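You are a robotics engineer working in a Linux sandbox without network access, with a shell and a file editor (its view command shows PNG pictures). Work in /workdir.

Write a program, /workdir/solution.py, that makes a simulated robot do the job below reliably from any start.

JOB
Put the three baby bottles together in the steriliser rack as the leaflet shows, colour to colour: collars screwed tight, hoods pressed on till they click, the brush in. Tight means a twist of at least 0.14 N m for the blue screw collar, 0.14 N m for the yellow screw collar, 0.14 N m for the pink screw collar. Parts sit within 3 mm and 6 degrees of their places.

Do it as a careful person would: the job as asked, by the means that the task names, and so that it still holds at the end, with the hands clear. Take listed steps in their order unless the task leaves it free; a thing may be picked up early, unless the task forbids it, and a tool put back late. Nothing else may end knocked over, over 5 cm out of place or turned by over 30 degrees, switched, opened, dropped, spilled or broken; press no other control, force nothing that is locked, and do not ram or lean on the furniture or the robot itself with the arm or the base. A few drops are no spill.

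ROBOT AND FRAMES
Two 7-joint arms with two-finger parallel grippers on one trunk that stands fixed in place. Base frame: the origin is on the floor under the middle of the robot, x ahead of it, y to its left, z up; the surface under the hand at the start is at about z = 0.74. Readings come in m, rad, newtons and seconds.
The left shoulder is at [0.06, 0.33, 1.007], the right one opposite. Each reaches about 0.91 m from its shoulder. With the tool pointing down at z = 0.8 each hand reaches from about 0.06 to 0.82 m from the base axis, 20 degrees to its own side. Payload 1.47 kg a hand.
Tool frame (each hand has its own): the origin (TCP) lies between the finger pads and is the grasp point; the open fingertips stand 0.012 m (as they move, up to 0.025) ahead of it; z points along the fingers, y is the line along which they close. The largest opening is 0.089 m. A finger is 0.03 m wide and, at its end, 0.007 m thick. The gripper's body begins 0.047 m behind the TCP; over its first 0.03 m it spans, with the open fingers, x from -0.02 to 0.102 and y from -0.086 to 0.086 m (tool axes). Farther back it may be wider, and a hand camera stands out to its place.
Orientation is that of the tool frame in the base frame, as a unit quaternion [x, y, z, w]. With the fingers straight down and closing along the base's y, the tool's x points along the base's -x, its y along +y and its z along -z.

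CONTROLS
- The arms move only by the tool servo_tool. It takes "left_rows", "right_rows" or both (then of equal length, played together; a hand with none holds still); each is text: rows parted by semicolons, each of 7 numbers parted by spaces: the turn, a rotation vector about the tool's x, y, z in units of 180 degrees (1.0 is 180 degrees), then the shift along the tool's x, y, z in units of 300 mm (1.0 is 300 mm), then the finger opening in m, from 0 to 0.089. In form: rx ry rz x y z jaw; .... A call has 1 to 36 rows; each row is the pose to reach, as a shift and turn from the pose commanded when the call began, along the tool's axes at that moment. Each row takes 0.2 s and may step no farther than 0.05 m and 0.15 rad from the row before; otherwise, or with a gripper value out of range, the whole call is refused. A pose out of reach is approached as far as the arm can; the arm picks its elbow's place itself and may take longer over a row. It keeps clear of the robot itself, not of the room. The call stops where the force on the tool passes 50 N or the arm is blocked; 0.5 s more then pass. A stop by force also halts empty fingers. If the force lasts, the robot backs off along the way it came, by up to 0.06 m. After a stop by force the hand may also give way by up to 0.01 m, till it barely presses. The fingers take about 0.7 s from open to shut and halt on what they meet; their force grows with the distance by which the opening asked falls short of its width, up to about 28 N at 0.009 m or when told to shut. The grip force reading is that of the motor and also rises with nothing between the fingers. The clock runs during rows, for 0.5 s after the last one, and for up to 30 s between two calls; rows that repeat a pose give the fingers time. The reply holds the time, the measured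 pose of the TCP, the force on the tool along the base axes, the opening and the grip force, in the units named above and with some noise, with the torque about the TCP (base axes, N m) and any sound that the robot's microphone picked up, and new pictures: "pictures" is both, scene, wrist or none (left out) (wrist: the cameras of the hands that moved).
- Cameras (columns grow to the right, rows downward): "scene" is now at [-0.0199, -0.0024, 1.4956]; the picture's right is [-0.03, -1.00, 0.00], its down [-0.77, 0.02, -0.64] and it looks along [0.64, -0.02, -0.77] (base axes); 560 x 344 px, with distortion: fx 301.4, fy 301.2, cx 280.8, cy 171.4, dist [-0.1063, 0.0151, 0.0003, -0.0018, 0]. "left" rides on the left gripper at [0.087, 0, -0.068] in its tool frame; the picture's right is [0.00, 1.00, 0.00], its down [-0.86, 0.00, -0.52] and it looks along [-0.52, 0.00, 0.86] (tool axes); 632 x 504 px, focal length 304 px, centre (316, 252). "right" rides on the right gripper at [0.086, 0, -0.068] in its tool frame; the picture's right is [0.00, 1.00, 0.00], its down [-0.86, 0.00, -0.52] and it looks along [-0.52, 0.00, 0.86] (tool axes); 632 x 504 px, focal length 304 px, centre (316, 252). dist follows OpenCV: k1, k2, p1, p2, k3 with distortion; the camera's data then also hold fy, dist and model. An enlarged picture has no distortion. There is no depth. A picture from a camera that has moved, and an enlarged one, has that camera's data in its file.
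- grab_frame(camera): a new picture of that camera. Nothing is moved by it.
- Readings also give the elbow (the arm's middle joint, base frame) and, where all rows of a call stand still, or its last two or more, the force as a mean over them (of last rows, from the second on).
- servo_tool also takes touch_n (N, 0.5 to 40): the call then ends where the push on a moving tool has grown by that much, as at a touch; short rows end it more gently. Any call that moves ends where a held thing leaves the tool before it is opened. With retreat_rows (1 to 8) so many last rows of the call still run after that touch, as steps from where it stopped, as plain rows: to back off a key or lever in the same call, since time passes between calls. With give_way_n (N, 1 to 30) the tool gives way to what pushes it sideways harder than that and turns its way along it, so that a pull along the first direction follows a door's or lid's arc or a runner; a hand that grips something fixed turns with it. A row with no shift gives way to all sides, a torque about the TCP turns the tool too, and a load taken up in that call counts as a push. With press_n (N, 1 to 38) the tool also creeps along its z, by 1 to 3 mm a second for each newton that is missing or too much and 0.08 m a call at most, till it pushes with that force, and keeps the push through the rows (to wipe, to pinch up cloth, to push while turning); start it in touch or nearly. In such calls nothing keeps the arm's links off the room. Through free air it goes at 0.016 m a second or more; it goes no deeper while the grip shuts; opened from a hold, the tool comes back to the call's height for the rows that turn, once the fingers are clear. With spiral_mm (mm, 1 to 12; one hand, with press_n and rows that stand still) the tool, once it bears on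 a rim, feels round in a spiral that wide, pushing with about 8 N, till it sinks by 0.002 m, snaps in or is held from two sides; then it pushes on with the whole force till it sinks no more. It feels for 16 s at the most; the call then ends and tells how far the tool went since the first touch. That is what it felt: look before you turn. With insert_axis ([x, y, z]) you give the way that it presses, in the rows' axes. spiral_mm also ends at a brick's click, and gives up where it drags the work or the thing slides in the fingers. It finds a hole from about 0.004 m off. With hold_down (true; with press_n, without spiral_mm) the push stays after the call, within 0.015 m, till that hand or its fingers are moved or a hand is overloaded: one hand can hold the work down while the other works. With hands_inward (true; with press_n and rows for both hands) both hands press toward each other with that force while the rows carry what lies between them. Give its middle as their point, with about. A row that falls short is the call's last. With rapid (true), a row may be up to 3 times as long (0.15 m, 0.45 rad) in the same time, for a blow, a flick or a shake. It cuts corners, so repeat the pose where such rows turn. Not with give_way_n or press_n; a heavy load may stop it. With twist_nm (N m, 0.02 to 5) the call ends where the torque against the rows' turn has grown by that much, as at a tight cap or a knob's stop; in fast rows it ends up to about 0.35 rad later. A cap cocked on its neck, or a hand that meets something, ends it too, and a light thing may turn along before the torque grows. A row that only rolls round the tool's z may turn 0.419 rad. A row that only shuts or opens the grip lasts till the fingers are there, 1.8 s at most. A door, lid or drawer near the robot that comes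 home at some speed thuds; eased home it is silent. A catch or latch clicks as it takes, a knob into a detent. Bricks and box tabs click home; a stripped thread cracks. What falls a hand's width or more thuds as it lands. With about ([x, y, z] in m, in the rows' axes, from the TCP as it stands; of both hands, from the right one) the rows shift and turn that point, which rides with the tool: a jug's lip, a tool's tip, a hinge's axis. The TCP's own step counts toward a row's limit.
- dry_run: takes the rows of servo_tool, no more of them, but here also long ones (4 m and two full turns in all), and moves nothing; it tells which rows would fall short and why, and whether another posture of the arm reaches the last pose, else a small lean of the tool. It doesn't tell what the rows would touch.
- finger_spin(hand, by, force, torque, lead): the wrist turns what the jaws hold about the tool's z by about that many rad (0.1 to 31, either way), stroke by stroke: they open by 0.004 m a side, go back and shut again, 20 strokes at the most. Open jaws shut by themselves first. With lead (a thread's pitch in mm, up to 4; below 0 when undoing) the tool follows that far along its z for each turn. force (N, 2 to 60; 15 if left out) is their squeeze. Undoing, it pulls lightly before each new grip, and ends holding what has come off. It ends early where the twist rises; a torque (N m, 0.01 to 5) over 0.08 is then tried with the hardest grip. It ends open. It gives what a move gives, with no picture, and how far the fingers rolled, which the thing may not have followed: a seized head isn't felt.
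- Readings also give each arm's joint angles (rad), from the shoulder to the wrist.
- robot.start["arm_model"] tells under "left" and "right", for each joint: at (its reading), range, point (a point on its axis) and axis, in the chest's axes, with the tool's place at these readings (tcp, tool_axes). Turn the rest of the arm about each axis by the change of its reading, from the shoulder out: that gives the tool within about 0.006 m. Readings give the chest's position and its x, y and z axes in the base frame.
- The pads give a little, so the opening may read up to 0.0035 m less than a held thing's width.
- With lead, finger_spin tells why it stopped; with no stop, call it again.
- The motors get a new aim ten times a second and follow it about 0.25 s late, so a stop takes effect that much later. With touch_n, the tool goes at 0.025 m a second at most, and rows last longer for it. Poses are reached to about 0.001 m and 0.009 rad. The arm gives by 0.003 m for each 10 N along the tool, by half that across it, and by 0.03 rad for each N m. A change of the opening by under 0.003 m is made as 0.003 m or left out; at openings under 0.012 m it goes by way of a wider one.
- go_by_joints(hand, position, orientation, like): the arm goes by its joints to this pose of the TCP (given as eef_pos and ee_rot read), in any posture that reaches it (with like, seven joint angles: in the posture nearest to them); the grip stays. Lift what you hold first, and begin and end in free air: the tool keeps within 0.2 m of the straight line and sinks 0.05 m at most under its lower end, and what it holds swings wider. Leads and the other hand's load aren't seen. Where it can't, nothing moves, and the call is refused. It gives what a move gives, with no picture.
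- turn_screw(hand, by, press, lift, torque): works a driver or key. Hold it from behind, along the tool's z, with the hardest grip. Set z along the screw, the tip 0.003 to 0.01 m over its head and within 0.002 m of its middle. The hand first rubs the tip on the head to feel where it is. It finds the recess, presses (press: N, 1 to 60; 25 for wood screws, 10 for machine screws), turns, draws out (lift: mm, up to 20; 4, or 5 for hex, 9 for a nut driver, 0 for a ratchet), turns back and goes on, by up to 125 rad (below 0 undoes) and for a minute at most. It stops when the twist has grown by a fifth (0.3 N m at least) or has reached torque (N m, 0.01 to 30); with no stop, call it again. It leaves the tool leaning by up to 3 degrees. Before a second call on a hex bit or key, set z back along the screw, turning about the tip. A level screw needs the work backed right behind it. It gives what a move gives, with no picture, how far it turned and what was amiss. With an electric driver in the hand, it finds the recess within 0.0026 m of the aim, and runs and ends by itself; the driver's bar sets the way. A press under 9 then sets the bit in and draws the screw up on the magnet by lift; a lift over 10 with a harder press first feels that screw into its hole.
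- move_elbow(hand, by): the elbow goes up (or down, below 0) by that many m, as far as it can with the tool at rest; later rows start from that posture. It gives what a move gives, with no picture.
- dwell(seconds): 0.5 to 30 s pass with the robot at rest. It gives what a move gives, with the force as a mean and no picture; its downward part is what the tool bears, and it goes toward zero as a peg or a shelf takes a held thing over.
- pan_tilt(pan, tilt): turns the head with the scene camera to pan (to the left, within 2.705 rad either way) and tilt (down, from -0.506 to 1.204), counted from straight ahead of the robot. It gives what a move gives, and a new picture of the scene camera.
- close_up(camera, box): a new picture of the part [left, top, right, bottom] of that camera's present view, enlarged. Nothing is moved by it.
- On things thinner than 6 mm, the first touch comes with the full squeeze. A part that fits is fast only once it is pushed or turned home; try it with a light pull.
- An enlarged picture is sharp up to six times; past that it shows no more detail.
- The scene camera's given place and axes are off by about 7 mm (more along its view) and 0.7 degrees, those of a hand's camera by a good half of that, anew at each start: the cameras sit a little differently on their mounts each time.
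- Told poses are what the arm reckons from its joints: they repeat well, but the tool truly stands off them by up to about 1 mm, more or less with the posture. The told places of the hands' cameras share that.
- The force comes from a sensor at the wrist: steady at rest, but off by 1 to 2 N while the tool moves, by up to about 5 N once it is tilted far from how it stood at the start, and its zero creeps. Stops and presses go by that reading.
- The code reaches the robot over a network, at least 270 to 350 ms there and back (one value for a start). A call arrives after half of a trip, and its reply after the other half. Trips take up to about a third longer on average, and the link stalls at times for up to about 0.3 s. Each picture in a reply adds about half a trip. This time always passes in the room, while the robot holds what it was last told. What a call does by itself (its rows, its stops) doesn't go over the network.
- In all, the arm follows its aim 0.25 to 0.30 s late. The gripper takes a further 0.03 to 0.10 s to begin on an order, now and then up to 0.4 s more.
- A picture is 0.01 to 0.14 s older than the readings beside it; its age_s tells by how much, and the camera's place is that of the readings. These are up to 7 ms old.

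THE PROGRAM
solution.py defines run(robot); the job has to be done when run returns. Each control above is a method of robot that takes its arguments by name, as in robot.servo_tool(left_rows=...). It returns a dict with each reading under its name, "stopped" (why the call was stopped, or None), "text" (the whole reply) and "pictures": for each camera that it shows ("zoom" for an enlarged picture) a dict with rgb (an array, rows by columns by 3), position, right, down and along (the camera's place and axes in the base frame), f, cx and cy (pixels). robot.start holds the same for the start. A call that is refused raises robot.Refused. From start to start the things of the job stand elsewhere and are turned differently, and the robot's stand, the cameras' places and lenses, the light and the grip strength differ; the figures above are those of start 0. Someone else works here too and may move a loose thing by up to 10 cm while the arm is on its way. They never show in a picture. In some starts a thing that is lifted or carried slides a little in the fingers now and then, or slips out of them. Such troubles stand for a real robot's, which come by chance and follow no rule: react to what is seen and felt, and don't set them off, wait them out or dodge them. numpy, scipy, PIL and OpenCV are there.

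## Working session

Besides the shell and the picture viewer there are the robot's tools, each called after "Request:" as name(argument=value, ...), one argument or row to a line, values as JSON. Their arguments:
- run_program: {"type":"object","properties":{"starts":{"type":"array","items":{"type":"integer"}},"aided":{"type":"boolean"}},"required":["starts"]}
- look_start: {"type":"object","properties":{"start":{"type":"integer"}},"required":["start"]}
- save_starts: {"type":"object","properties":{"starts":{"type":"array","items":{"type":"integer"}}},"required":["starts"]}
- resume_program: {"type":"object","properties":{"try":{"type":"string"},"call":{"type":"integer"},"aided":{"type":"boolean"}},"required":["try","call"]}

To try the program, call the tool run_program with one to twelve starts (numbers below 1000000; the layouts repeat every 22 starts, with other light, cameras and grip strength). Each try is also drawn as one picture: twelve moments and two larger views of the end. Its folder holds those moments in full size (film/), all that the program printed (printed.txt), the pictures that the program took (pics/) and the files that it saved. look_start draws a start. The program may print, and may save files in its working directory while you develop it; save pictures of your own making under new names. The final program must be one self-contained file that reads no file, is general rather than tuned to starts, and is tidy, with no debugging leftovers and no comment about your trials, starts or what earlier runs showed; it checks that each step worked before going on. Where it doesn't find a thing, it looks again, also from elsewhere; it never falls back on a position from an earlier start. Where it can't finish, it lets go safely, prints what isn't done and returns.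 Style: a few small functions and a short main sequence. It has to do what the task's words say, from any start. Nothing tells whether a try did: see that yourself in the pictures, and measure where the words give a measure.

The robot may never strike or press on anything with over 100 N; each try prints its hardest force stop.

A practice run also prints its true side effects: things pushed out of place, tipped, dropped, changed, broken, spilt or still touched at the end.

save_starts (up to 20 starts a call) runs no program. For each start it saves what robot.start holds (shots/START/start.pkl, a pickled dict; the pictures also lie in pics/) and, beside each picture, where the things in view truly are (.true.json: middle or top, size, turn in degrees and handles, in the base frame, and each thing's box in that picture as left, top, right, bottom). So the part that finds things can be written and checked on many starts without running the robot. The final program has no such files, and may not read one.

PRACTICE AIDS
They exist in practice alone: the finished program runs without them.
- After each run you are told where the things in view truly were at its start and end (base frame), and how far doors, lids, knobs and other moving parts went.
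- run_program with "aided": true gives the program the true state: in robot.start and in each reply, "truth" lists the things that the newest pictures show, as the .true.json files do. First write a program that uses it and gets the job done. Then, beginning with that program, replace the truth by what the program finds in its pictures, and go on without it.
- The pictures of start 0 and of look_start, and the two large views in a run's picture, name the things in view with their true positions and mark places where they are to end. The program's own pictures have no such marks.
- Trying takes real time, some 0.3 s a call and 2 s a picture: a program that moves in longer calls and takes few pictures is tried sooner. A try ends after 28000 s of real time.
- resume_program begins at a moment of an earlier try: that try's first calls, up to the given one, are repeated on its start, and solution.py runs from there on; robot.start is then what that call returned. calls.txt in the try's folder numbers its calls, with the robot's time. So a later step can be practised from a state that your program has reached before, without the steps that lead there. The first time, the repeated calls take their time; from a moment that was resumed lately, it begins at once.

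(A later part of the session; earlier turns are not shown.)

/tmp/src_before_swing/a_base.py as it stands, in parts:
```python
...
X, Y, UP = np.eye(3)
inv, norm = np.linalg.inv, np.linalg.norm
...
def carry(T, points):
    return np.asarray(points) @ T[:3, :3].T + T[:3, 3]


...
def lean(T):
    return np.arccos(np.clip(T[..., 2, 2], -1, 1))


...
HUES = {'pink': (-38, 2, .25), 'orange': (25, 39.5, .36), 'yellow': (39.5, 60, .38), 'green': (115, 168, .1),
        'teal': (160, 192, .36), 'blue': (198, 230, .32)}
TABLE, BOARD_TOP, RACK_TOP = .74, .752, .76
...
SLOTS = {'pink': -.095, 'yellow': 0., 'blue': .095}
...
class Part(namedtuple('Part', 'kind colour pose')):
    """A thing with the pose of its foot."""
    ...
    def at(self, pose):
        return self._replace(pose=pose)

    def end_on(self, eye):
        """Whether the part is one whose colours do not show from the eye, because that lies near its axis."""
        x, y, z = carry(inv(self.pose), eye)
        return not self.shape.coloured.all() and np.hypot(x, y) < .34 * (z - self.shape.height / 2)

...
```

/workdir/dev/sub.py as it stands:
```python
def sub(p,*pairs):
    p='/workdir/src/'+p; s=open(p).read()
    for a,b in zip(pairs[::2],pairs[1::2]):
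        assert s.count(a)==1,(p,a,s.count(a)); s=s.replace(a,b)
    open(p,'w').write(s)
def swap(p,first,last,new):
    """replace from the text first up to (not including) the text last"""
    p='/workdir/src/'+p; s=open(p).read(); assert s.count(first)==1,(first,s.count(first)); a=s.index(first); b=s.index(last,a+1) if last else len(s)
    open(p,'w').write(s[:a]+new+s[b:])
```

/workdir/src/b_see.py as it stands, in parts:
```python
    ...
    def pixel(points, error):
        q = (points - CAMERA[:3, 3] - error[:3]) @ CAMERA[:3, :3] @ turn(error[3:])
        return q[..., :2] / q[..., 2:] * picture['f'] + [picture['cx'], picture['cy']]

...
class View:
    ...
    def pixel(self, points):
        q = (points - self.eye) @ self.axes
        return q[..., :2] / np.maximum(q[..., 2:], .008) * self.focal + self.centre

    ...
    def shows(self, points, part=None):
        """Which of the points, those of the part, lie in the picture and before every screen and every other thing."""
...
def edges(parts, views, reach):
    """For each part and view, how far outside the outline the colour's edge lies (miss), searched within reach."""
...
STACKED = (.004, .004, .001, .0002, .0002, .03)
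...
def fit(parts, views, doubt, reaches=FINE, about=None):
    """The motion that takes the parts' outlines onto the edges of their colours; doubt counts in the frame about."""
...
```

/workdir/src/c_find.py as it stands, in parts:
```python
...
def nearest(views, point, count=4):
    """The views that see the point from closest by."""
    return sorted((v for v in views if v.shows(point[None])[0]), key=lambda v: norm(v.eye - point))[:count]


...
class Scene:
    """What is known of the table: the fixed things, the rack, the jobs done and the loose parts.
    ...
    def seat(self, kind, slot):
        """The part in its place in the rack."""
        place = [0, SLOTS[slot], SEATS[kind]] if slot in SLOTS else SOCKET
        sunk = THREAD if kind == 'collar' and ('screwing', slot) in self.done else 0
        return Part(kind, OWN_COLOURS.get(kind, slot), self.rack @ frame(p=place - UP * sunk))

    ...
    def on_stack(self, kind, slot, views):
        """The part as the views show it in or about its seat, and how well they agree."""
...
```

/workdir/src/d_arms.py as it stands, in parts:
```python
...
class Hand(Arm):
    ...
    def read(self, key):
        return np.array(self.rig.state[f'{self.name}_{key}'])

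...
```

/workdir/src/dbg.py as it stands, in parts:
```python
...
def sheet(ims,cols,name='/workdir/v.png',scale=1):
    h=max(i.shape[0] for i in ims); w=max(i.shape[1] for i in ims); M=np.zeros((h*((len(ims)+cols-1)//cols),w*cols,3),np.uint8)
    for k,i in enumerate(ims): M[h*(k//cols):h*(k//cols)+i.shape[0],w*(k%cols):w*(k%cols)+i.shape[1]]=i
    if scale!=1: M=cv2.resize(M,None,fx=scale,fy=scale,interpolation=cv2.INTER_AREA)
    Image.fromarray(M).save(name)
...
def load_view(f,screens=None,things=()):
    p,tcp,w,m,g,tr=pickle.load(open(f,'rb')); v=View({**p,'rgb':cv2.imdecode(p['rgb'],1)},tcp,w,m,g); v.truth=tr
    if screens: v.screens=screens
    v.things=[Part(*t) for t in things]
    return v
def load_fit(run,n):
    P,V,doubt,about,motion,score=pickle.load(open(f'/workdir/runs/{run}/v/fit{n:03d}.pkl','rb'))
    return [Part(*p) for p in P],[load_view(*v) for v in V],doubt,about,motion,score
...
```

```bash
cd /workdir && ./t2 046_start38 163 170 2>/dev/null | cut -c1-200; grep -A1 -B1 "^#16[4-6] " runs/046_start38/trace.txt | grep fit; echo; ./t3 046_start36 142 160 130; echo; ./t3 046_start34 128 157 130 | grep -v "n=[34]"
```

```text
#163 {pic,l7} p=[0.5596,-0.0265,1.04] F=[-0.2,-0.2,-0.2] w=0.04 q=[0.51,0.63,0.02,0.95,0.23,1.66,1.23] 
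 == teat blue #163 real=844
#164 real=852 go_by {hand: left} p=[0.7821,0.4015,0.9005] F=[-0.1,0.1,-0.2] w=0.04 q=[-0.09,0.88,-0.02,0.97,0.05,1.12,-0.16] 
#165 {pic,l2} p=[0.7822,0.4015,0.9004] F=[0.0,0.1,-0.2] w=0.04 q=[-0.09,0.88,-0.02,0.98,0.05,1.12,-0.16] 
#166 {pic,l3,touch_n: 6} p=[0.7929,0.403,0.8607] F=[-0.2,0.3,-0.1] w=0.04 q=[-0.11,1.27,-0.02,0.36,0.06,1.44,-0.14] left hand OOR: row 2 (row 2: the arm is stretched; short by 0.032 m and 0.07 rad)
#167 {l2,touch_n: 6} p=[0.793,0.4029,0.8554] F=[-0.2,0.2,-0.3] w=0.04 q=[-0.11,1.27,-0.02,0.36,0.06,1.43,-0.14] left hand OOR: row 1 (row 1: the arm is stretched; short by 0.035 m and 0.035 rad)
#168 {l1} p=[0.7925,0.4029,0.855] F=[-0.2,0.1,-0.1] w=0.0 q=[-0.11,1.26,-0.02,0.39,0.06,1.42,-0.14] 
 TROUBLE the fingers missed the teat
#169 {l1} p=[0.7926,0.403,0.8551] F=[-0.2,0.0,-0.1] w=0.04 q=[-0.11,1.26,-0.02,0.39,0.06,1.42,-0.14] 
#170 {pic,l7} p=[0.7881,0.4041,0.8822] F=[-0.1,0.1,0.5] w=0.04 q=[-0.11,1.23,-0.02,0.37,0.06,1.47,-0.14] left hand OOR: row 2 (row 2: the arm is stretched; short by 0.008 m and 0.0 rad)
      fit185 teat n=1 was=0.62 score=0.80 d=[4.9 0.5 3.3] rot=9.3 err=[3.  0.6 3.9] tilt 29.4/22
      fit186 teat n=2 was=0.80 score=0.82 d=[-0.4 -0.5 -1. ] rot=1.9 err=[2.6 0.1 2.8] tilt 28.0/22

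#142 {pic,l2} p=[0.7551,0.5278,0.887] F=[-0.1,-2.7,-2.7] w=0.04 
 fit161 teat n=1 was=0.50 score=0.83 d=[-0.9 1.7 0.3] rot=2.5 err=[-1.2 1. 1.7] tilt 30.4/28
#143 {pic,l3,T6} p=[0.7712,0.5134,0.8202] F=[-0.4,-2.8,-2.5] w=0.04 
 fit162 teat n=2 was=0.83 score=0.85 d=[ 0.4 -0.2 -0.6] rot=0.4 err=[-0.8 0.8 1.2] tilt 30.6/28
#144 {l2,T6} p=[0.7909,0.4944,0.7826] F=[-0.2,-2.1,-2.5] w=0.04 
#145 {l1} p=[0.7905,0.495,0.7825] F=[0.0,-2.3,-2.2] w=0.0208 
#146 {pic,l4} p=[0.7907,0.495,0.833] F=[-0.2,-2.3,-2.5] w=0.0208 
 fit163 held teat n=1 was=0.59 score=0.62 d=[ 0. -0.2 0. ] rot=4.0 err=[0.4 0.1 0.2] tilt 27.1/28
 way left cost=1.1 w=0.030 slant=56 tilt=56 p=[0.5504 0.2573 0.9086]
#147 {l2} p=[0.7748,0.4875,0.8824] F=[-0.4,-2.3,-2.5] w=0.0208 
#148 go_by {left} p=[0.5699,0.2891,0.9866] F=[0.8,-2.0,-2.4] w=0.0208 
#149 {pic,l2} p=[0.5698,0.2887,0.9865] F=[0.7,-2.0,-2.2] w=0.0208 
 fit167 held teat n=1 was=0.64 score=0.67 d=[0.3 0.3 0.1] rot=0.1 err=[-0.2 0.3 1. ] tilt 0.3/1
 fit171 yellow bottle n=1 was=0.54 score=0.74 d=[1.4 2.6 1.1] rot=0.0 err=[2.2 2.3 1.1] tilt 0.0/0
#150 {pic,l3,T6} p=[0.5509,0.2597,0.9312] F=[0.6,-1.9,-2.1] w=0.0208 
 fit172 held teat n=1 was=0.58 score=0.59 d=[ 0.2 -0.1 0.1] rot=0.1 err=[0. 0.3 0.8] tilt 0.4/1
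 fit176 yellow bottle n=2 was=0.50 score=0.72 d=[-0.3 -0.3 0.8] rot=0.0 err=[1.9 2. 0.8] tilt 0.0/0
#151 {l1,T6} p=[0.551,0.2598,0.9312] F=[0.5,-1.9,-2.1] w=0.0208 
#152 {l1,T6} p=[0.5514,0.2597,0.9223] F=[0.4,-1.8,-1.3] w=0.0208 stopped in row 1: TOUCH
#153 {l1} p=[0.5513,0.2598,0.9222] F=[0.5,-2.1,-2.4] w=0.04 
#154 {pic,l7} p=[0.5859,0.3161,1.0063] F=[0.5,-1.9,-2.2] w=0.04 
 fit177 teat n=1 was=0.20 score=0.29 d=[4.8 3. 5.1] rot=0.0 err=[-2.2 -2. -0.9] tilt 0.0/25
 fit178 teat n=1 was=0.20 score=0.85 d=[8.7 7.9 7.1] rot=24.9 err=[1.7 2.8 1.1] tilt 25.8/25
 TROUBLE the part does not sit in its place
#155 go_by {left} p=[0.2996,0.5196,1.0599] F=[0.1,0.2,-0.8] w=0.04 
 fit179 teat n=3 was=0.59 score=0.77 d=[ 0. -0.9 0.9] rot=0.1 err=[-1. -0.4 0.9] tilt 0.1/0
 fit180 teat n=3 was=0.59 score=0.79 d=[ 0.2 -0.8 1. ] rot=1.1 err=[-0.9 -0.3 1. ] tilt 1.1/0
 fit181 teat n=3 was=0.51 score=0.76 d=[-1.2 -0.8 1.1] rot=0.1 err=[-0.3 -0.3 1.1] tilt 0.1/0
 fit182 teat n=3 was=0.51 score=0.76 d=[-1.2 -0.7 1. ] rot=0.9 err=[-0.3 -0.2 1. ] tilt 0.9/0
 fit183 vent n=4 was=0.29 score=0.46 d=[0.4 1. 2.3] rot=0.0 err=[ 0.2 -0.5 2.3] tilt 0.0/0
 fit184 vent n=4 was=0.29 score=0.54 d=[-0.1 4.6 0.6] rot=8.4 err=[-0.3 3.1 0.6] tilt 8.5/0
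 fit185 vent n=4 was=0.33 score=0.48 d=[0.4 1. 2.3] rot=0.0 err=[ 0.2 -0.5 2.3] tilt 0.0/0
 fit186 vent n=4 was=0.33 score=0.57 d=[-0.1 4.7 0.6] rot=8.6 err=[-0.3 3.2 0.6] tilt 8.6/0
 survey #160 rack [0.5439 0.1525 0.76 ] 8 loose; 8 done
 == vent blue #160
 way left cost=1.2 w=0.030 slant=0 tilt=25 p=[0.5556 0.2579 0.9156]

#128 go_by {left} p=[0.7298,0.0569,0.9027] F=[0.4,0.2,0.5] w=0.0399 
#129 {pic,l2} p=[0.7298,0.0579,0.903] F=[0.4,0.3,0.3] w=0.0399 
 fit143 teat n=1 was=0.71 score=0.76 d=[-0.4 0.4 0. ] rot=0.0 err=[-1.3 -0.1 0.2] tilt 0.0/0
#130 {pic,l3,T6} p=[0.7378,0.0559,0.8295] F=[-0.1,0.2,-0.2] w=0.0399 
 fit144 teat n=2 was=0.73 score=0.77 d=[ 0.6 -0.2 0. ] rot=0.0 err=[-0.8 -0.2 0.2] tilt 0.0/0
#131 {l2,T6} p=[0.7495,0.0524,0.7857] F=[0.0,0.0,0.0] w=0.0399 
#132 {l1} p=[0.7494,0.0523,0.7857] F=[0.0,0.1,0.1] w=0.0208 
#133 {pic,l4} p=[0.7499,0.0522,0.8357] F=[0.4,0.2,0.2] w=0.0 stopped in row 4: the held thing left the tool; the commanded pose is
 TROUBLE stopped in row 4: the held thing left the tool; the commanded pose is now the measured one
#134 {l1} p=[0.75,0.0522,0.836] F=[0.3,0.3,0.0] w=0.0399 
#135 {pic,l7} p=[0.7296,0.0578,0.9527] F=[-0.1,0.2,0.4] w=0.0399 
#136 go_by {left} p=[0.2998,0.3644,1.0595] F=[0.2,0.1,-0.4] w=0.0399 
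 survey #141 rack [ 0.5434 -0.0469 0.76 ] 8 loose; 8 done
 == teat blue #141
#142 go_by {right} p=[0.2994,-0.4561,1.0597] F=[0.4,0.4,0.2] w=0.0888 
#143 go_by {left} p=[0.7219,0.0395,0.911] F=[0.2,0.3,1.3] w=0.0888 
#144 {pic,l2} p=[0.7217,0.0401,0.8858] F=[-0.1,0.4,0.9] w=0.0396 
 fit151 teat n=1 was=0.61 score=0.77 d=[-1. 0.9 0.5] rot=1.7 err=[-1.8 -0.2 1.3] tilt 19.3/17
#145 {pic,l3,T6} p=[0.7458,0.0404,0.8214] F=[-0.2,0.7,0.9] w=0.0396 
 fit152 teat n=2 was=0.72 score=0.78 d=[ 1.7 -0.3 -1.2] rot=1.4 err=[-0.1 -0.5 0.1] tilt 17.9/17
#146 {l2,T6} p=[0.7783,0.0418,0.7862] F=[-0.4,0.6,1.1] w=0.0396 
#147 {l1} p=[0.7787,0.0416,0.7856] F=[-0.3,0.4,1.2] w=0.0211 
#148 {pic,l4} p=[0.7786,0.0416,0.8359] F=[-0.1,0.8,0.9] w=0.0208 
 fit153 held teat n=1 was=0.51 score=0.53 d=[-2.1 -0. 0.3] rot=1.6 err=[-0.1 -0.5 -0. ] tilt 16.3/18
 way left cost=1.3 w=0.030 slant=58 tilt=58 p=[0.536 0.0415 0.9086]
#149 {l4} p=[0.7677,0.047,1.0115] F=[-0.1,0.7,1.1] w=0.0208 
#150 go_by {left} p=[0.5077,0.0149,1.011] F=[-0.4,-0.4,1.4] w=0.0208 
#151 {pic,l2} p=[0.5083,0.0154,0.9846] F=[-0.3,-0.3,1.5] w=0.0208 
 fit157 held teat n=1 was=0.72 score=0.71 d=[-0.1 -0.1 0. ] rot=0.1 err=[-0.4 -0. -0. ] tilt 0.1/2
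 fit161 yellow bottle n=1 was=0.58 score=0.78 d=[-2.2 -0.8 0.8] rot=0.0 err=[-2.8 -0.7 0.8] tilt 0.0/0
#152 {pic,l3,T6} p=[0.5354,0.0412,0.931] F=[-0.7,-0.4,1.7] w=0.0208 
 fit162 held teat n=1 was=0.62 score=0.68 d=[0.7 0.7 0.8] rot=0.4 err=[0.5 0.5 0.1] tilt 0.3/2
 fit166 yellow bottle n=2 was=0.59 score=0.60 d=[ 1.4 0. -0.2] rot=0.0 err=[-1.4 -0.7 -0.2] tilt 0.0/0
#153 {l1,T6} p=[0.5353,0.0399,0.9304] F=[-0.4,0.0,2.2] w=0.0208 
#154 {l1,T6} p=[0.5353,0.0398,0.9218] F=[-0.8,-0.3,2.8] w=0.0208 stopped in row 1: TOUCH
#155 {l1} p=[0.5353,0.0399,0.9218] F=[-0.6,-0.3,1.9] w=0.0396 
#156 {pic,l7} p=[0.4855,-0.0063,1.0044] F=[-0.6,-0.4,1.8] w=0.0396 
 fit167 teat n=1 was=0.22 score=0.40 d=[-4.1 -3.4 5.2] rot=0.1 err=[ 3. 2.9 -0.8] tilt 0.1/26
 fit168 teat n=1 was=0.22 score=0.81 d=[-10.2 -9.1 7.9] rot=27.4 err=[-3.1 -2.8 1.9] tilt 28.5/26
 TROUBLE the part does not sit in its place
#157 go_by {left} p=[0.2998,0.3644,1.06] F=[-0.1,-0.2,-0.5] w=0.0396 
```

```bash
cd /workdir && cat > dev/lineup.py <<'E'
# collects, for every placement, the line-up fits with the truth
import glob,re,os
ROWS=[]
for run in sorted(glob.glob('/workdir/runs/04[56]*')):
    name=os.path.basename(run); txt=open(run+'/trace.txt').read()
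    first=np.array([float(x) for x in re.search(r'survey #\d+ rack \[(.*?)\]',txt)[1].split()])
    ck=sorted(glob.glob(run+'/ck_*'))[0]; rack0=pickle.load(open(ck,'rb'))['scene'][1]
    for job in re.split(r'\n    == ',txt)[1:]:
        kind,slot=job.split()[:2]
        if kind not in('vent','teat','collar','hood'): continue
        job=job.split('TROUBLE')[0]
        m=[x for x in re.finditer(r'fit(\d+) held.*\n.*\n.*\n.*\n *fit(\d+) \w+ \w+ n=2',job)]
        if not m: continue
        ROWS.append((name,kind,slot,int(m[0][1]),int(m[0][2]),rack0))
pickle.dump(ROWS,open('/workdir/dev/lineup.pkl','wb')); print(len(ROWS))
out=[]
for name,kind,slot,a,b,rack0 in ROWS:
    P,V,doubt,about,motion,score=load_fit(name,a); v=V[-1]; p=P[0].at(motion@P[0].pose)
    T=[t for t in v.truth if KIND.get(t['name'].split()[-1])==kind]
    Q,W,_,_,mo,_=load_fit(name,b); B=[t for t in v.truth if t['name']==slot+' baby bottle']
    if not T or not B: continue
    t=min(T,key=lambda t:norm(p.middle-t['centre'])); he=p.middle-t['centre']
    ring=[q for q in Q if q.kind=='ring' and q.colour==slot][0]; re_=carry(mo,ring.pose[:3,3])-B[0]['centre']; se=carry(rack0,[0,SLOTS[slot],0])-B[0]['centre']
    d=(v.eye-v.tool[:3,3])*[1,1,0]; d/=norm(d); s=np.cross(UP,d); R=np.array([d,s]).T
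    out.append((name,kind,180-np.degrees(lean(v.tool)),*(he@R*1e3),*(re_@R*1e3),*(se@R*1e3),he[2]*1e3))
pickle.dump(out,open('/workdir/dev/lineup_out.pkl','wb'))
for kind in('vent','teat','collar','hood'):
  for lo,hi in((0,20),(20,50),(50,65),(65,120)):
    A=np.array([o[3:] for o in out if o[1]==kind and lo<=o[2]<hi and abs(o[5])<20 and abs(o[6])<20])
    if len(A)<3: continue
    f=lambda a:'%5.1f±%.1f,%5.1f±%.1f'%(a[:,0].mean(),a[:,0].std(),a[:,1].mean(),a[:,1].std())
    r1=A[:,2:4]-A[:,0:2]; r2=A[:,4:6]-A[:,0:2]
    print(f'{kind:6} {lo:2}-{hi:3} n={len(A):2} held {f(A[:,:2])} z{A[:,6].mean():4.1f}| look {f(A[:,2:4])} | survey {f(A[:,4:6])} | rel look {f(r1)} max {norm(r1,axis=1).max():.1f} | rel survey {f(r2)} max {norm(r2,axis=1).max():.1f}')
print(t)
E
src/py < dev/lineup.py
```

```text
240
vent    0- 20 n=20 held  -2.9±1.4,  0.1±0.6 z-2.2| look  -0.4±0.8,  0.1±0.6 | survey  -0.4±0.8, -0.3±1.6 | rel look   2.5±1.6, -0.1±0.7 max 5.2 | rel survey   2.4±1.6, -0.4±1.7 max 6.4
vent   20- 50 n= 3 held  -0.1±1.1,  0.2±0.6 z 0.6| look   0.7±0.7, -0.5±0.3 | survey  -1.5±2.3, -0.0±0.4 | rel look   0.7±0.8, -0.6±0.3 max 1.7 | rel survey  -1.4±1.3, -0.2±0.2 max 3.2
vent   50- 65 n=34 held   0.5±0.8, -0.2±0.5 z-0.1| look   1.3±0.9, -0.2±0.8 | survey   0.2±1.1,  0.0±0.8 | rel look   0.8±1.0, -0.1±0.6 max 2.8 | rel survey  -0.3±1.4,  0.2±0.8 max 4.0
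vent   65-120 n= 9 held  -0.9±1.7, -0.5±0.5 z-1.1| look   2.5±1.3, -1.0±0.9 | survey  -0.3±0.7, -0.2±0.9 | rel look   3.4±2.2, -0.6±0.7 max 7.0 | rel survey   0.6±2.1,  0.2±1.3 max 5.5
teat    0- 20 n=46 held   0.2±0.6,  0.1±0.6 z 0.3| look  -0.2±0.8,  0.0±0.7 | survey   0.1±0.8, -0.2±1.3 | rel look  -0.4±0.8, -0.1±0.6 max 2.3 | rel survey  -0.2±1.0, -0.3±1.5 max 4.7
teat   20- 50 n= 8 held   0.1±0.6,  0.1±0.4 z-0.1| look   0.7±0.8,  0.0±0.5 | survey  -0.3±0.6, -0.4±0.8 | rel look   0.6±0.6, -0.1±0.6 max 2.0 | rel survey  -0.4±0.9, -0.6±0.8 max 2.4
teat   65-120 n= 3 held   1.7±0.3, -0.1±0.4 z-1.9| look   1.7±0.5, -0.1±0.7 | survey   0.7±0.8,  0.2±0.2 | rel look   0.0±0.2,  0.1±0.3 max 0.5 | rel survey  -0.9±1.0,  0.3±0.5 max 2.3
collar  0- 20 n=54 held  -1.1±0.5,  0.0±0.5 z-0.1| look  -0.2±0.8, -0.0±0.6 | survey  -0.2±0.8, -0.3±1.2 | rel look   0.9±0.7, -0.1±0.7 max 3.1 | rel survey   0.9±0.8, -0.3±1.3 max 5.2
collar 20- 50 n= 3 held   0.7±0.3,  0.0±0.3 z 1.4| look   1.1±0.1,  0.5±0.3 | survey   0.7±0.6,  1.0±0.7 | rel look   0.4±0.2,  0.5±0.3 max 1.0 | rel survey   0.1±0.6,  1.0±0.7 max 1.6
hood    0- 20 n=55 held  -0.9±0.4,  0.1±0.6 z-0.4| look  -0.2±0.8,  0.1±0.7 | survey  -0.5±1.3, -0.1±1.3 | rel look   0.7±0.7,  0.1±0.6 max 2.8 | rel survey   0.4±1.3, -0.2±1.4 max 4.4
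{'name': 'vent tube', 'centre': [0.546, -0.045, 0.923], 'size': [0.041, 0.041, 0.075], 'yaw': 110.0, 'tilt': 4, 'foot_top_z': [0.883, 0.962]}
```

```bash
cd /workdir && src/py <<'E'
exec(open('/workdir/dev/sub.py').read())
sub('a_base.py', "'teal': (160, 192, .36)", "'teal': (166, 194, .27)")
E
cat > dev/lineup2.py <<'E'
ROWS=pickle.load(open('/workdir/dev/lineup.pkl','rb')); out={}
for name,kind,slot,a,b,rack0 in ROWS:
    if kind not in KINDS_: continue
    P,V,doubt,about,motion,score=load_fit(name,a); v=V[-1]; p=P[0].at(motion@P[0].pose); tilt=180-np.degrees(lean(v.tool))
    if tilt<MINT: continue
    T=[t for t in v.truth if KIND.get(t['name'].split()[-1])==kind]; B=[t for t in v.truth if t['name']==slot+' baby bottle']
    if not T or not B: continue
    t=min(T,key=lambda t:norm(p.middle-t['centre'])); he=p.middle-t['centre']
    Q,W,_,_,mo,_=load_fit(name,b); ring=[q for q in Q if q.kind=='ring' and q.colour==slot][0]
    if norm((ring.middle-B[0]['centre'])[:2])>.02: continue
    d=(v.eye-v.tool[:3,3])*[1,1,0]; d/=norm(d); s=np.cross(UP,d); R=np.array([d,s]).T
    for key,f in VAR.items():
        m=f(Q,W,slot); e=carry(m,ring.pose[:3,3])-B[0]['centre']
        out.setdefault((0 if tilt<20 else 20 if tilt<50 else 50 if tilt<65 else 65,key),[]).append([*(e@R*1e3),e[2]*1e3+56,*((e-he)@R*1e3)])
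for k in sorted(out):
    A=np.array(out[k]); print(k,len(A),' '.join('%5.1f±%.1f'%x for x in zip(A.mean(0),A.std(0))),'rms rel %.2f'%np.sqrt((A[:,3:]**2).sum(1).mean()),'p90 %.1f'%np.percentile(norm(A[:,3:],axis=1),90))
E
(cat <<'E'
KINDS_=('vent','teat');MINT=20
own=lambda Q,slot:[q for q in Q if norm((q.middle-[x for x in Q if x.kind=='ring' and x.colour==slot][0].middle)[:2])<.02]
VAR={'z1':lambda Q,W,s:fit(Q,W,STACKED),'z.1':lambda Q,W,s:fit(Q,W,(.004,.004,.0001,.0002,.0002,.03)),'z.01':lambda Q,W,s:fit(Q,W,(.004,.004,.00001,.0002,.0002,.03)),
'z.01 t0':lambda Q,W,s:fit(Q,W,(.004,.004,.00001,.00002,.00002,.03)),'z3':lambda Q,W,s:fit(Q,W,(.004,.004,.003,.0002,.0002,.03)),
'own z.01':lambda Q,W,s:fit(own(Q,s),W,(.004,.004,.00001,.00002,.00002,.0003))}
E
cat dev/lineup2.py) | src/py
```

```text
(20, 'own z.01') 11   0.5±0.6  -0.1±0.4   0.0±0.0   0.4±0.8  -0.3±0.5 rms rel 1.04 p90 1.5
(20, 'z.01') 11   0.4±0.6  -0.2±0.6  -0.0±0.0   0.3±0.7  -0.3±0.6 rms rel 1.08 p90 1.5
(20, 'z.01 t0') 11   0.4±0.6  -0.2±0.6   0.0±0.0   0.3±0.7  -0.3±0.6 rms rel 1.08 p90 1.5
(20, 'z.1') 11   0.5±0.7  -0.2±0.5   0.1±0.2   0.4±0.7  -0.3±0.6 rms rel 1.07 p90 1.5
(20, 'z1') 11   0.7±0.8  -0.1±0.5   0.4±0.4   0.7±0.7  -0.3±0.6 rms rel 1.14 p90 1.7
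(20, 'z3') 11   0.7±0.8  -0.1±0.5   0.4±0.4   0.7±0.7  -0.3±0.6 rms rel 1.14 p90 1.7
(50, 'own z.01') 36   1.4±1.0  -0.2±0.8  -0.0±0.0   0.9±1.0  -0.1±0.6 rms rel 1.52 p90 2.3
(50, 'z.01') 36   0.8±1.2  -0.3±0.7  -0.0±0.0   0.4±1.2  -0.2±0.6 rms rel 1.42 p90 2.3
(50, 'z.01 t0') 36   0.8±1.2  -0.3±0.7   0.0±0.0   0.4±1.2  -0.2±0.6 rms rel 1.42 p90 2.3
(50, 'z.1') 36   1.0±1.1  -0.3±0.7   0.1±0.2   0.5±1.1  -0.1±0.6 rms rel 1.34 p90 2.1
(50, 'z1') 36   1.4±0.9  -0.2±0.8   0.5±0.8   1.0±1.1  -0.1±0.6 rms rel 1.57 p90 2.3
(50, 'z3') 36   1.4±1.0  -0.2±0.8   0.5±0.9   1.0±1.1  -0.1±0.6 rms rel 1.60 p90 2.4
(65, 'own z.01') 12   2.0±2.3  -0.6±0.8  -0.0±0.0   2.2±3.4  -0.3±0.6 rms rel 4.10 p90 6.8
(65, 'z.01') 12   2.0±2.8  -0.8±1.0  -0.0±0.0   2.2±3.9  -0.5±1.1 rms rel 4.68 p90 6.8
(65, 'z.01 t0') 12   2.0±2.9  -0.9±1.0  -0.0±0.0   2.2±4.0  -0.5±1.1 rms rel 4.69 p90 6.8
(65, 'z.1') 12   2.0±2.2  -0.6±1.0  -0.1±0.3   2.3±3.3  -0.3±0.9 rms rel 4.12 p90 6.1
(65, 'z1') 12   2.4±1.5  -0.7±0.9  -0.1±1.3   2.6±2.5  -0.4±0.7 rms rel 3.69 p90 5.8
(65, 'z3') 12   2.4±1.6  -0.7±0.9  -0.1±1.3   2.6±2.5  -0.4±0.7 rms rel 3.71 p90 5.8
```

```bash
cd /workdir && cat > dev/resid.py <<'E'
ROWS=pickle.load(open('/workdir/dev/lineup.pkl','rb')); out={}; rng=np.random.default_rng(0)
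for name,kind,slot,a,b,rack0 in ROWS:
    Q,W,_,_,mo,_=load_fit(name,b); tilt=180-np.degrees(lean(W[-1].tool))
    if tilt<20 and rng.random()<.6: continue
    for v in W:
      for q in Q:
        q=q.at(mo@q.pose); B=[t for t in v.truth if t['name']==q.colour+' baby bottle'] if q.colour in SLOTS else [t for t in v.truth if 'baby' in t['name']]
        if not B: continue
        t=min(B,key=lambda t:norm((q.middle-t['centre'])[:2]))
        if norm((q.middle-t['centre'])[:2])>.006: continue
        pose=q.pose.copy(); pose[:2,3]=t['centre'][:2]; pose[2,3]=RACK_TOP+round((q.pose[2,3]-(mo@Q[0].pose)[2,3]),4); q=q.at(pose)
        for e in edges([q],[v],.002):
            L=carry(inv(q.pose),e.points); r=np.hypot(L[:,0],L[:,1]); up=(v.pixel(e.points+UP*1e-3)-v.pixel(e.points)); upn=(up*e.normals).sum(1)/e.scale/1e-3
            eye=carry(inv(q.pose),v.eye); c=(L[:,:2]@eye[:2])/r/norm(eye[:2])
            for z,rr,cc,u,m,f in zip(L[:,2],r,c,upn,e.miss,e.found):
                if f: out.setdefault((q.kind,round(z*1000/4)*4 if abs(u)>.15 else -1,round(rr*1000),('flank' if abs(u)<=.15 else ('near' if cc>0 else 'far')+('^' if u>0 else 'v')),tilt>45),[]).append(m*1000)
for k in sorted(out):
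    if len(out[k])>250: print(k,len(out[k]),'%.2f ±%.2f'%(np.median(out[k]),np.subtract(*np.percentile(out[k],[75,25]))*.74))
E
src/py < dev/resid.py
```

```text
('bottle', -1, 28, 'flank', np.False_) 1532 0.14 ±0.77
('bottle', -1, 28, 'flank', np.True_) 645 0.21 ±0.82
('bottle', 32, 28, 'near^', np.False_) 3991 0.12 ±0.61
('bottle', 32, 28, 'near^', np.True_) 553 -0.56 ±0.87
('bottle', 68, 28, 'nearv', np.False_) 4561 -0.04 ±0.58
('bottle', 68, 28, 'nearv', np.True_) 1581 0.52 ±0.92
('bottle', 88, 28, 'near^', np.False_) 3994 0.24 ±0.61
('bottle', 88, 28, 'near^', np.True_) 1994 -0.53 ±1.00
('collar', -1, 16, 'flank', np.False_) 765 0.01 ±0.97
('collar', -1, 26, 'flank', np.False_) 1110 -0.38 ±0.68
('collar', -1, 27, 'flank', np.False_) 1038 -0.07 ±0.59
('collar', 0, 26, 'nearv', np.False_) 1637 -0.51 ±0.60
('collar', 20, 27, 'far^', np.False_) 575 0.33 ±0.46
('collar', 24, 27, 'far^', np.False_) 1034 0.39 ±0.56
('collar', 28, 16, 'near^', np.False_) 1350 0.11 ±0.64
('collar', 28, 21, 'far^', np.False_) 405 0.38 ±0.79
('hood', -1, 25, 'flank', np.False_) 757 0.41 ±1.18
('hood', 24, 25, 'far^', np.False_) 404 0.49 ±0.67
('hood', 24, 25, 'nearv', np.False_) 561 -0.59 ±0.59
('hood', 40, 18, 'far^', np.False_) 1435 0.32 ±0.54
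('hood', 40, 18, 'nearv', np.False_) 464 -0.41 ±0.54
('ring', -1, 28, 'flank', np.False_) 2404 1.36 ±0.71
('ring', -1, 32, 'flank', np.False_) 8923 -0.56 ±0.99
('ring', -1, 32, 'flank', np.True_) 604 0.06 ±1.02
('ring', 0, 32, 'nearv', np.False_) 3136 -0.32 ±0.74
('ring', 28, 28, 'near^', np.False_) 4125 1.60 ±0.82
('ring', 28, 32, 'far^', np.False_) 538 0.13 ±0.77
('teat', -1, 6, 'flank', np.False_) 255 0.17 ±0.88
('teat', -1, 20, 'flank', np.False_) 838 0.25 ±0.82
('teat', 0, 19, 'nearv', np.False_) 579 -0.50 ±1.02
('teat', 0, 20, 'far^', np.False_) 618 0.43 ±0.83
('teat', 0, 20, 'nearv', np.False_) 1188 0.04 ±0.81
('teat', 4, 19, 'far^', np.False_) 387 0.38 ±0.74
('teat', 20, 14, 'far^', np.False_) 835 0.21 ±0.91
('teat', 40, 6, 'far^', np.False_) 1029 0.21 ±0.95
('teat', 44, 3, 'far^', np.False_) 275 0.27 ±0.90
('vent', -1, 20, 'flank', np.False_) 998 -0.10 ±0.73
('vent', -1, 20, 'flank', np.True_) 356 0.07 ±0.71
('vent', 60, 20, 'nearv', np.False_) 1376 -0.79 ±0.70
('vent', 60, 20, 'nearv', np.True_) 698 -0.26 ±1.02
('vent', 64, 20, 'far^', np.False_) 1602 0.60 ±0.66
('vent', 64, 20, 'far^', np.True_) 1161 0.19 ±0.88
('vent', 76, 7, 'far^', np.False_) 279 1.63 ±0.49
('vent', 76, 7, 'far^', np.True_) 1081 0.70 ±0.84
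```

```bash
cd /workdir && cat > dev/surveys.py <<'E'
import glob,re,os
def surveys(pat):
    for run in sorted(glob.glob('/workdir/runs/'+pat)):
        name=os.path.basename(run); txt=open(run+'/trace.txt').read(); cks=sorted(int(f[-8:-4]) for f in glob.glob(run+'/ck_*'))
        for m in re.finditer(r'survey #(\d+) ',txt):
            n=int(m[1]); fs=[f for f in sorted(glob.glob(run+'/v/0*.pkl')) if n-5<int(os.path.basename(f)[:4])<=n]
            yield name,n,cks,[load_view(f) for f in fs]
def scene_of(name,n):
    c=pickle.load(open(f'/workdir/runs/{name}/ck_{n:04d}.pkl','rb')); sc=Scene(); sc.board,sc.rack,sc.leaflet,sc.done,L=c['scene']; sc.loose=[Part(*p) for p in L]; return sc
E
(cat dev/surveys.py; cat <<'E'
res={}
for name,n,cks,V in surveys('04[56]*'):
    if n not in cks: continue
    sc=scene_of(name,n)
    for slot in SLOTS:
        if ('vent',slot) in sc.done and ('teat',slot) in sc.done: continue
        tr=[t for v in V for t in v.truth if t['name']==slot+' baby bottle']; there=bool(tr) and norm((sc.seat('bottle',slot).middle-tr[0]['centre']))<.01
        s2=copy.copy(sc); s2.done=sc.done-{('vent',slot)}|{('bottle',slot)}
        a=s2.on_stack('bottle',slot,V)[1]
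        W=[copy.copy(v) for v in V]
        for v in W: v.screens=v.screens+[(sc.seat('bottle',slot).pose,np.array([[[-.03,-.03,0],[.03,.03,.042]]]))]
        b=s2.on_stack('bottle',slot,W)[1]
        res.setdefault(there,[]).append((a,b))
for k,v in res.items(): v=np.array(v); print(k,len(v),np.percentile(v,[0,5,50,95,100],axis=0).T)
E
) | src/py
```

```text
False 67 [[0.2038 0.2796 0.3188 1.     1.    ]
 [0.1089 0.126  0.2083 1.     1.    ]]
True 55 [[0.6825 0.7036 0.8281 0.943  0.9583]
 [0.6119 0.6474 0.8011 0.9421 0.9488]]
```

```bash
cd /workdir && (cat dev/surveys.py; cat <<'E'
for name,n,cks,V in surveys('04[56]*'):
    if n not in cks: continue
    sc=scene_of(name,n)
    for slot in SLOTS:
        if ('vent',slot) in sc.done and ('teat',slot) in sc.done: continue
        tr=[t for v in V for t in v.truth if t['name']==slot+' baby bottle']; there=bool(tr) and norm((sc.seat('bottle',slot).middle-tr[0]['centre']))<.01
        if there: continue
        s2=copy.copy(sc); s2.done=sc.done-{('vent',slot)}|{('bottle',slot)}
        a=s2.on_stack('bottle',slot,V)[1]; seat=sc.seat('bottle',slot)
        if a>.4: print(name,n,slot,round(a,2),[int(seat.end_on(v.eye)) for v in nearest(V,seat.middle,10)])
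E
) | src/py
```

```text
045_start23 5 yellow 1.0 [1]
045_start25 5 yellow 1.0 [1]
045_start30 5 blue 0.49 [1, 0, 1]
046_start33 5 pink 1.0 [1]
046_start38 5 yellow 1.0 [1]
046_start40 5 pink 1.0 [1]
```

```bash
cd /workdir && (cat dev/surveys.py; cat <<'E'
for name,n,cks,V in surveys('045_start23'):
    sc=scene_of(name,n); p=sc.seat('bottle','yellow').middle
    print(len(V),[(v.pixel(p).round().tolist(),bool(v.shows(p[None])[0])) for v in V])
    ims=[]
    for v in V:
        im=(255*np.clip(v.rgb,0,1)).astype(np.uint8).copy(); im[v.open==0]//=2
        for s in SLOTS:
            q=sc.seat('bottle',s).middle; cv2.circle(im,tuple(v.pixel(q).astype(int).tolist()),8,(0,255,0) if v.shows(q[None])[0] else (255,0,0),-1)
        ims.append(im)
    sheet(ims,5,scale=.45)
E
) | src/py
```

```text
10 [([304.0, -116.0], False), ([333.0, -134.0], False), ([745.0, 371.0], False), ([198.0, 332.0], False), ([456.0, 347.0], False), ([-90.0, 381.0], False), ([-85.0, 226.0], False), ([343.0, 197.0], True), ([-37.0, 132.0], False), ([711.0, 112.0], False)]Traceback (most recent call last):
  File "/tmp/run_10111.py", line 1575, in <module>
    sc=scene_of(name,n); p=sc.seat('bottle','yellow').middle
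  File "/tmp/run_10111.py", line 1573, in scene_of
    c=pickle.load(open(f'/workdir/runs/{name}/ck_{n:04d}.pkl','rb')); sc=Scene(); sc.board,sc.rack,sc.leaflet,sc.done,L=c['scene']; sc.loose=[Part(*p) for p in L]; return sc
                  ~~~~^^^^^^^^^^^^^^^^^^^^^^^^^^^^^^^^^^^^^^^^^^^^^
FileNotFoundError: [Errno 2] No such file or directory: '/workdir/runs/045_start23/ck_0408.pkl'
```

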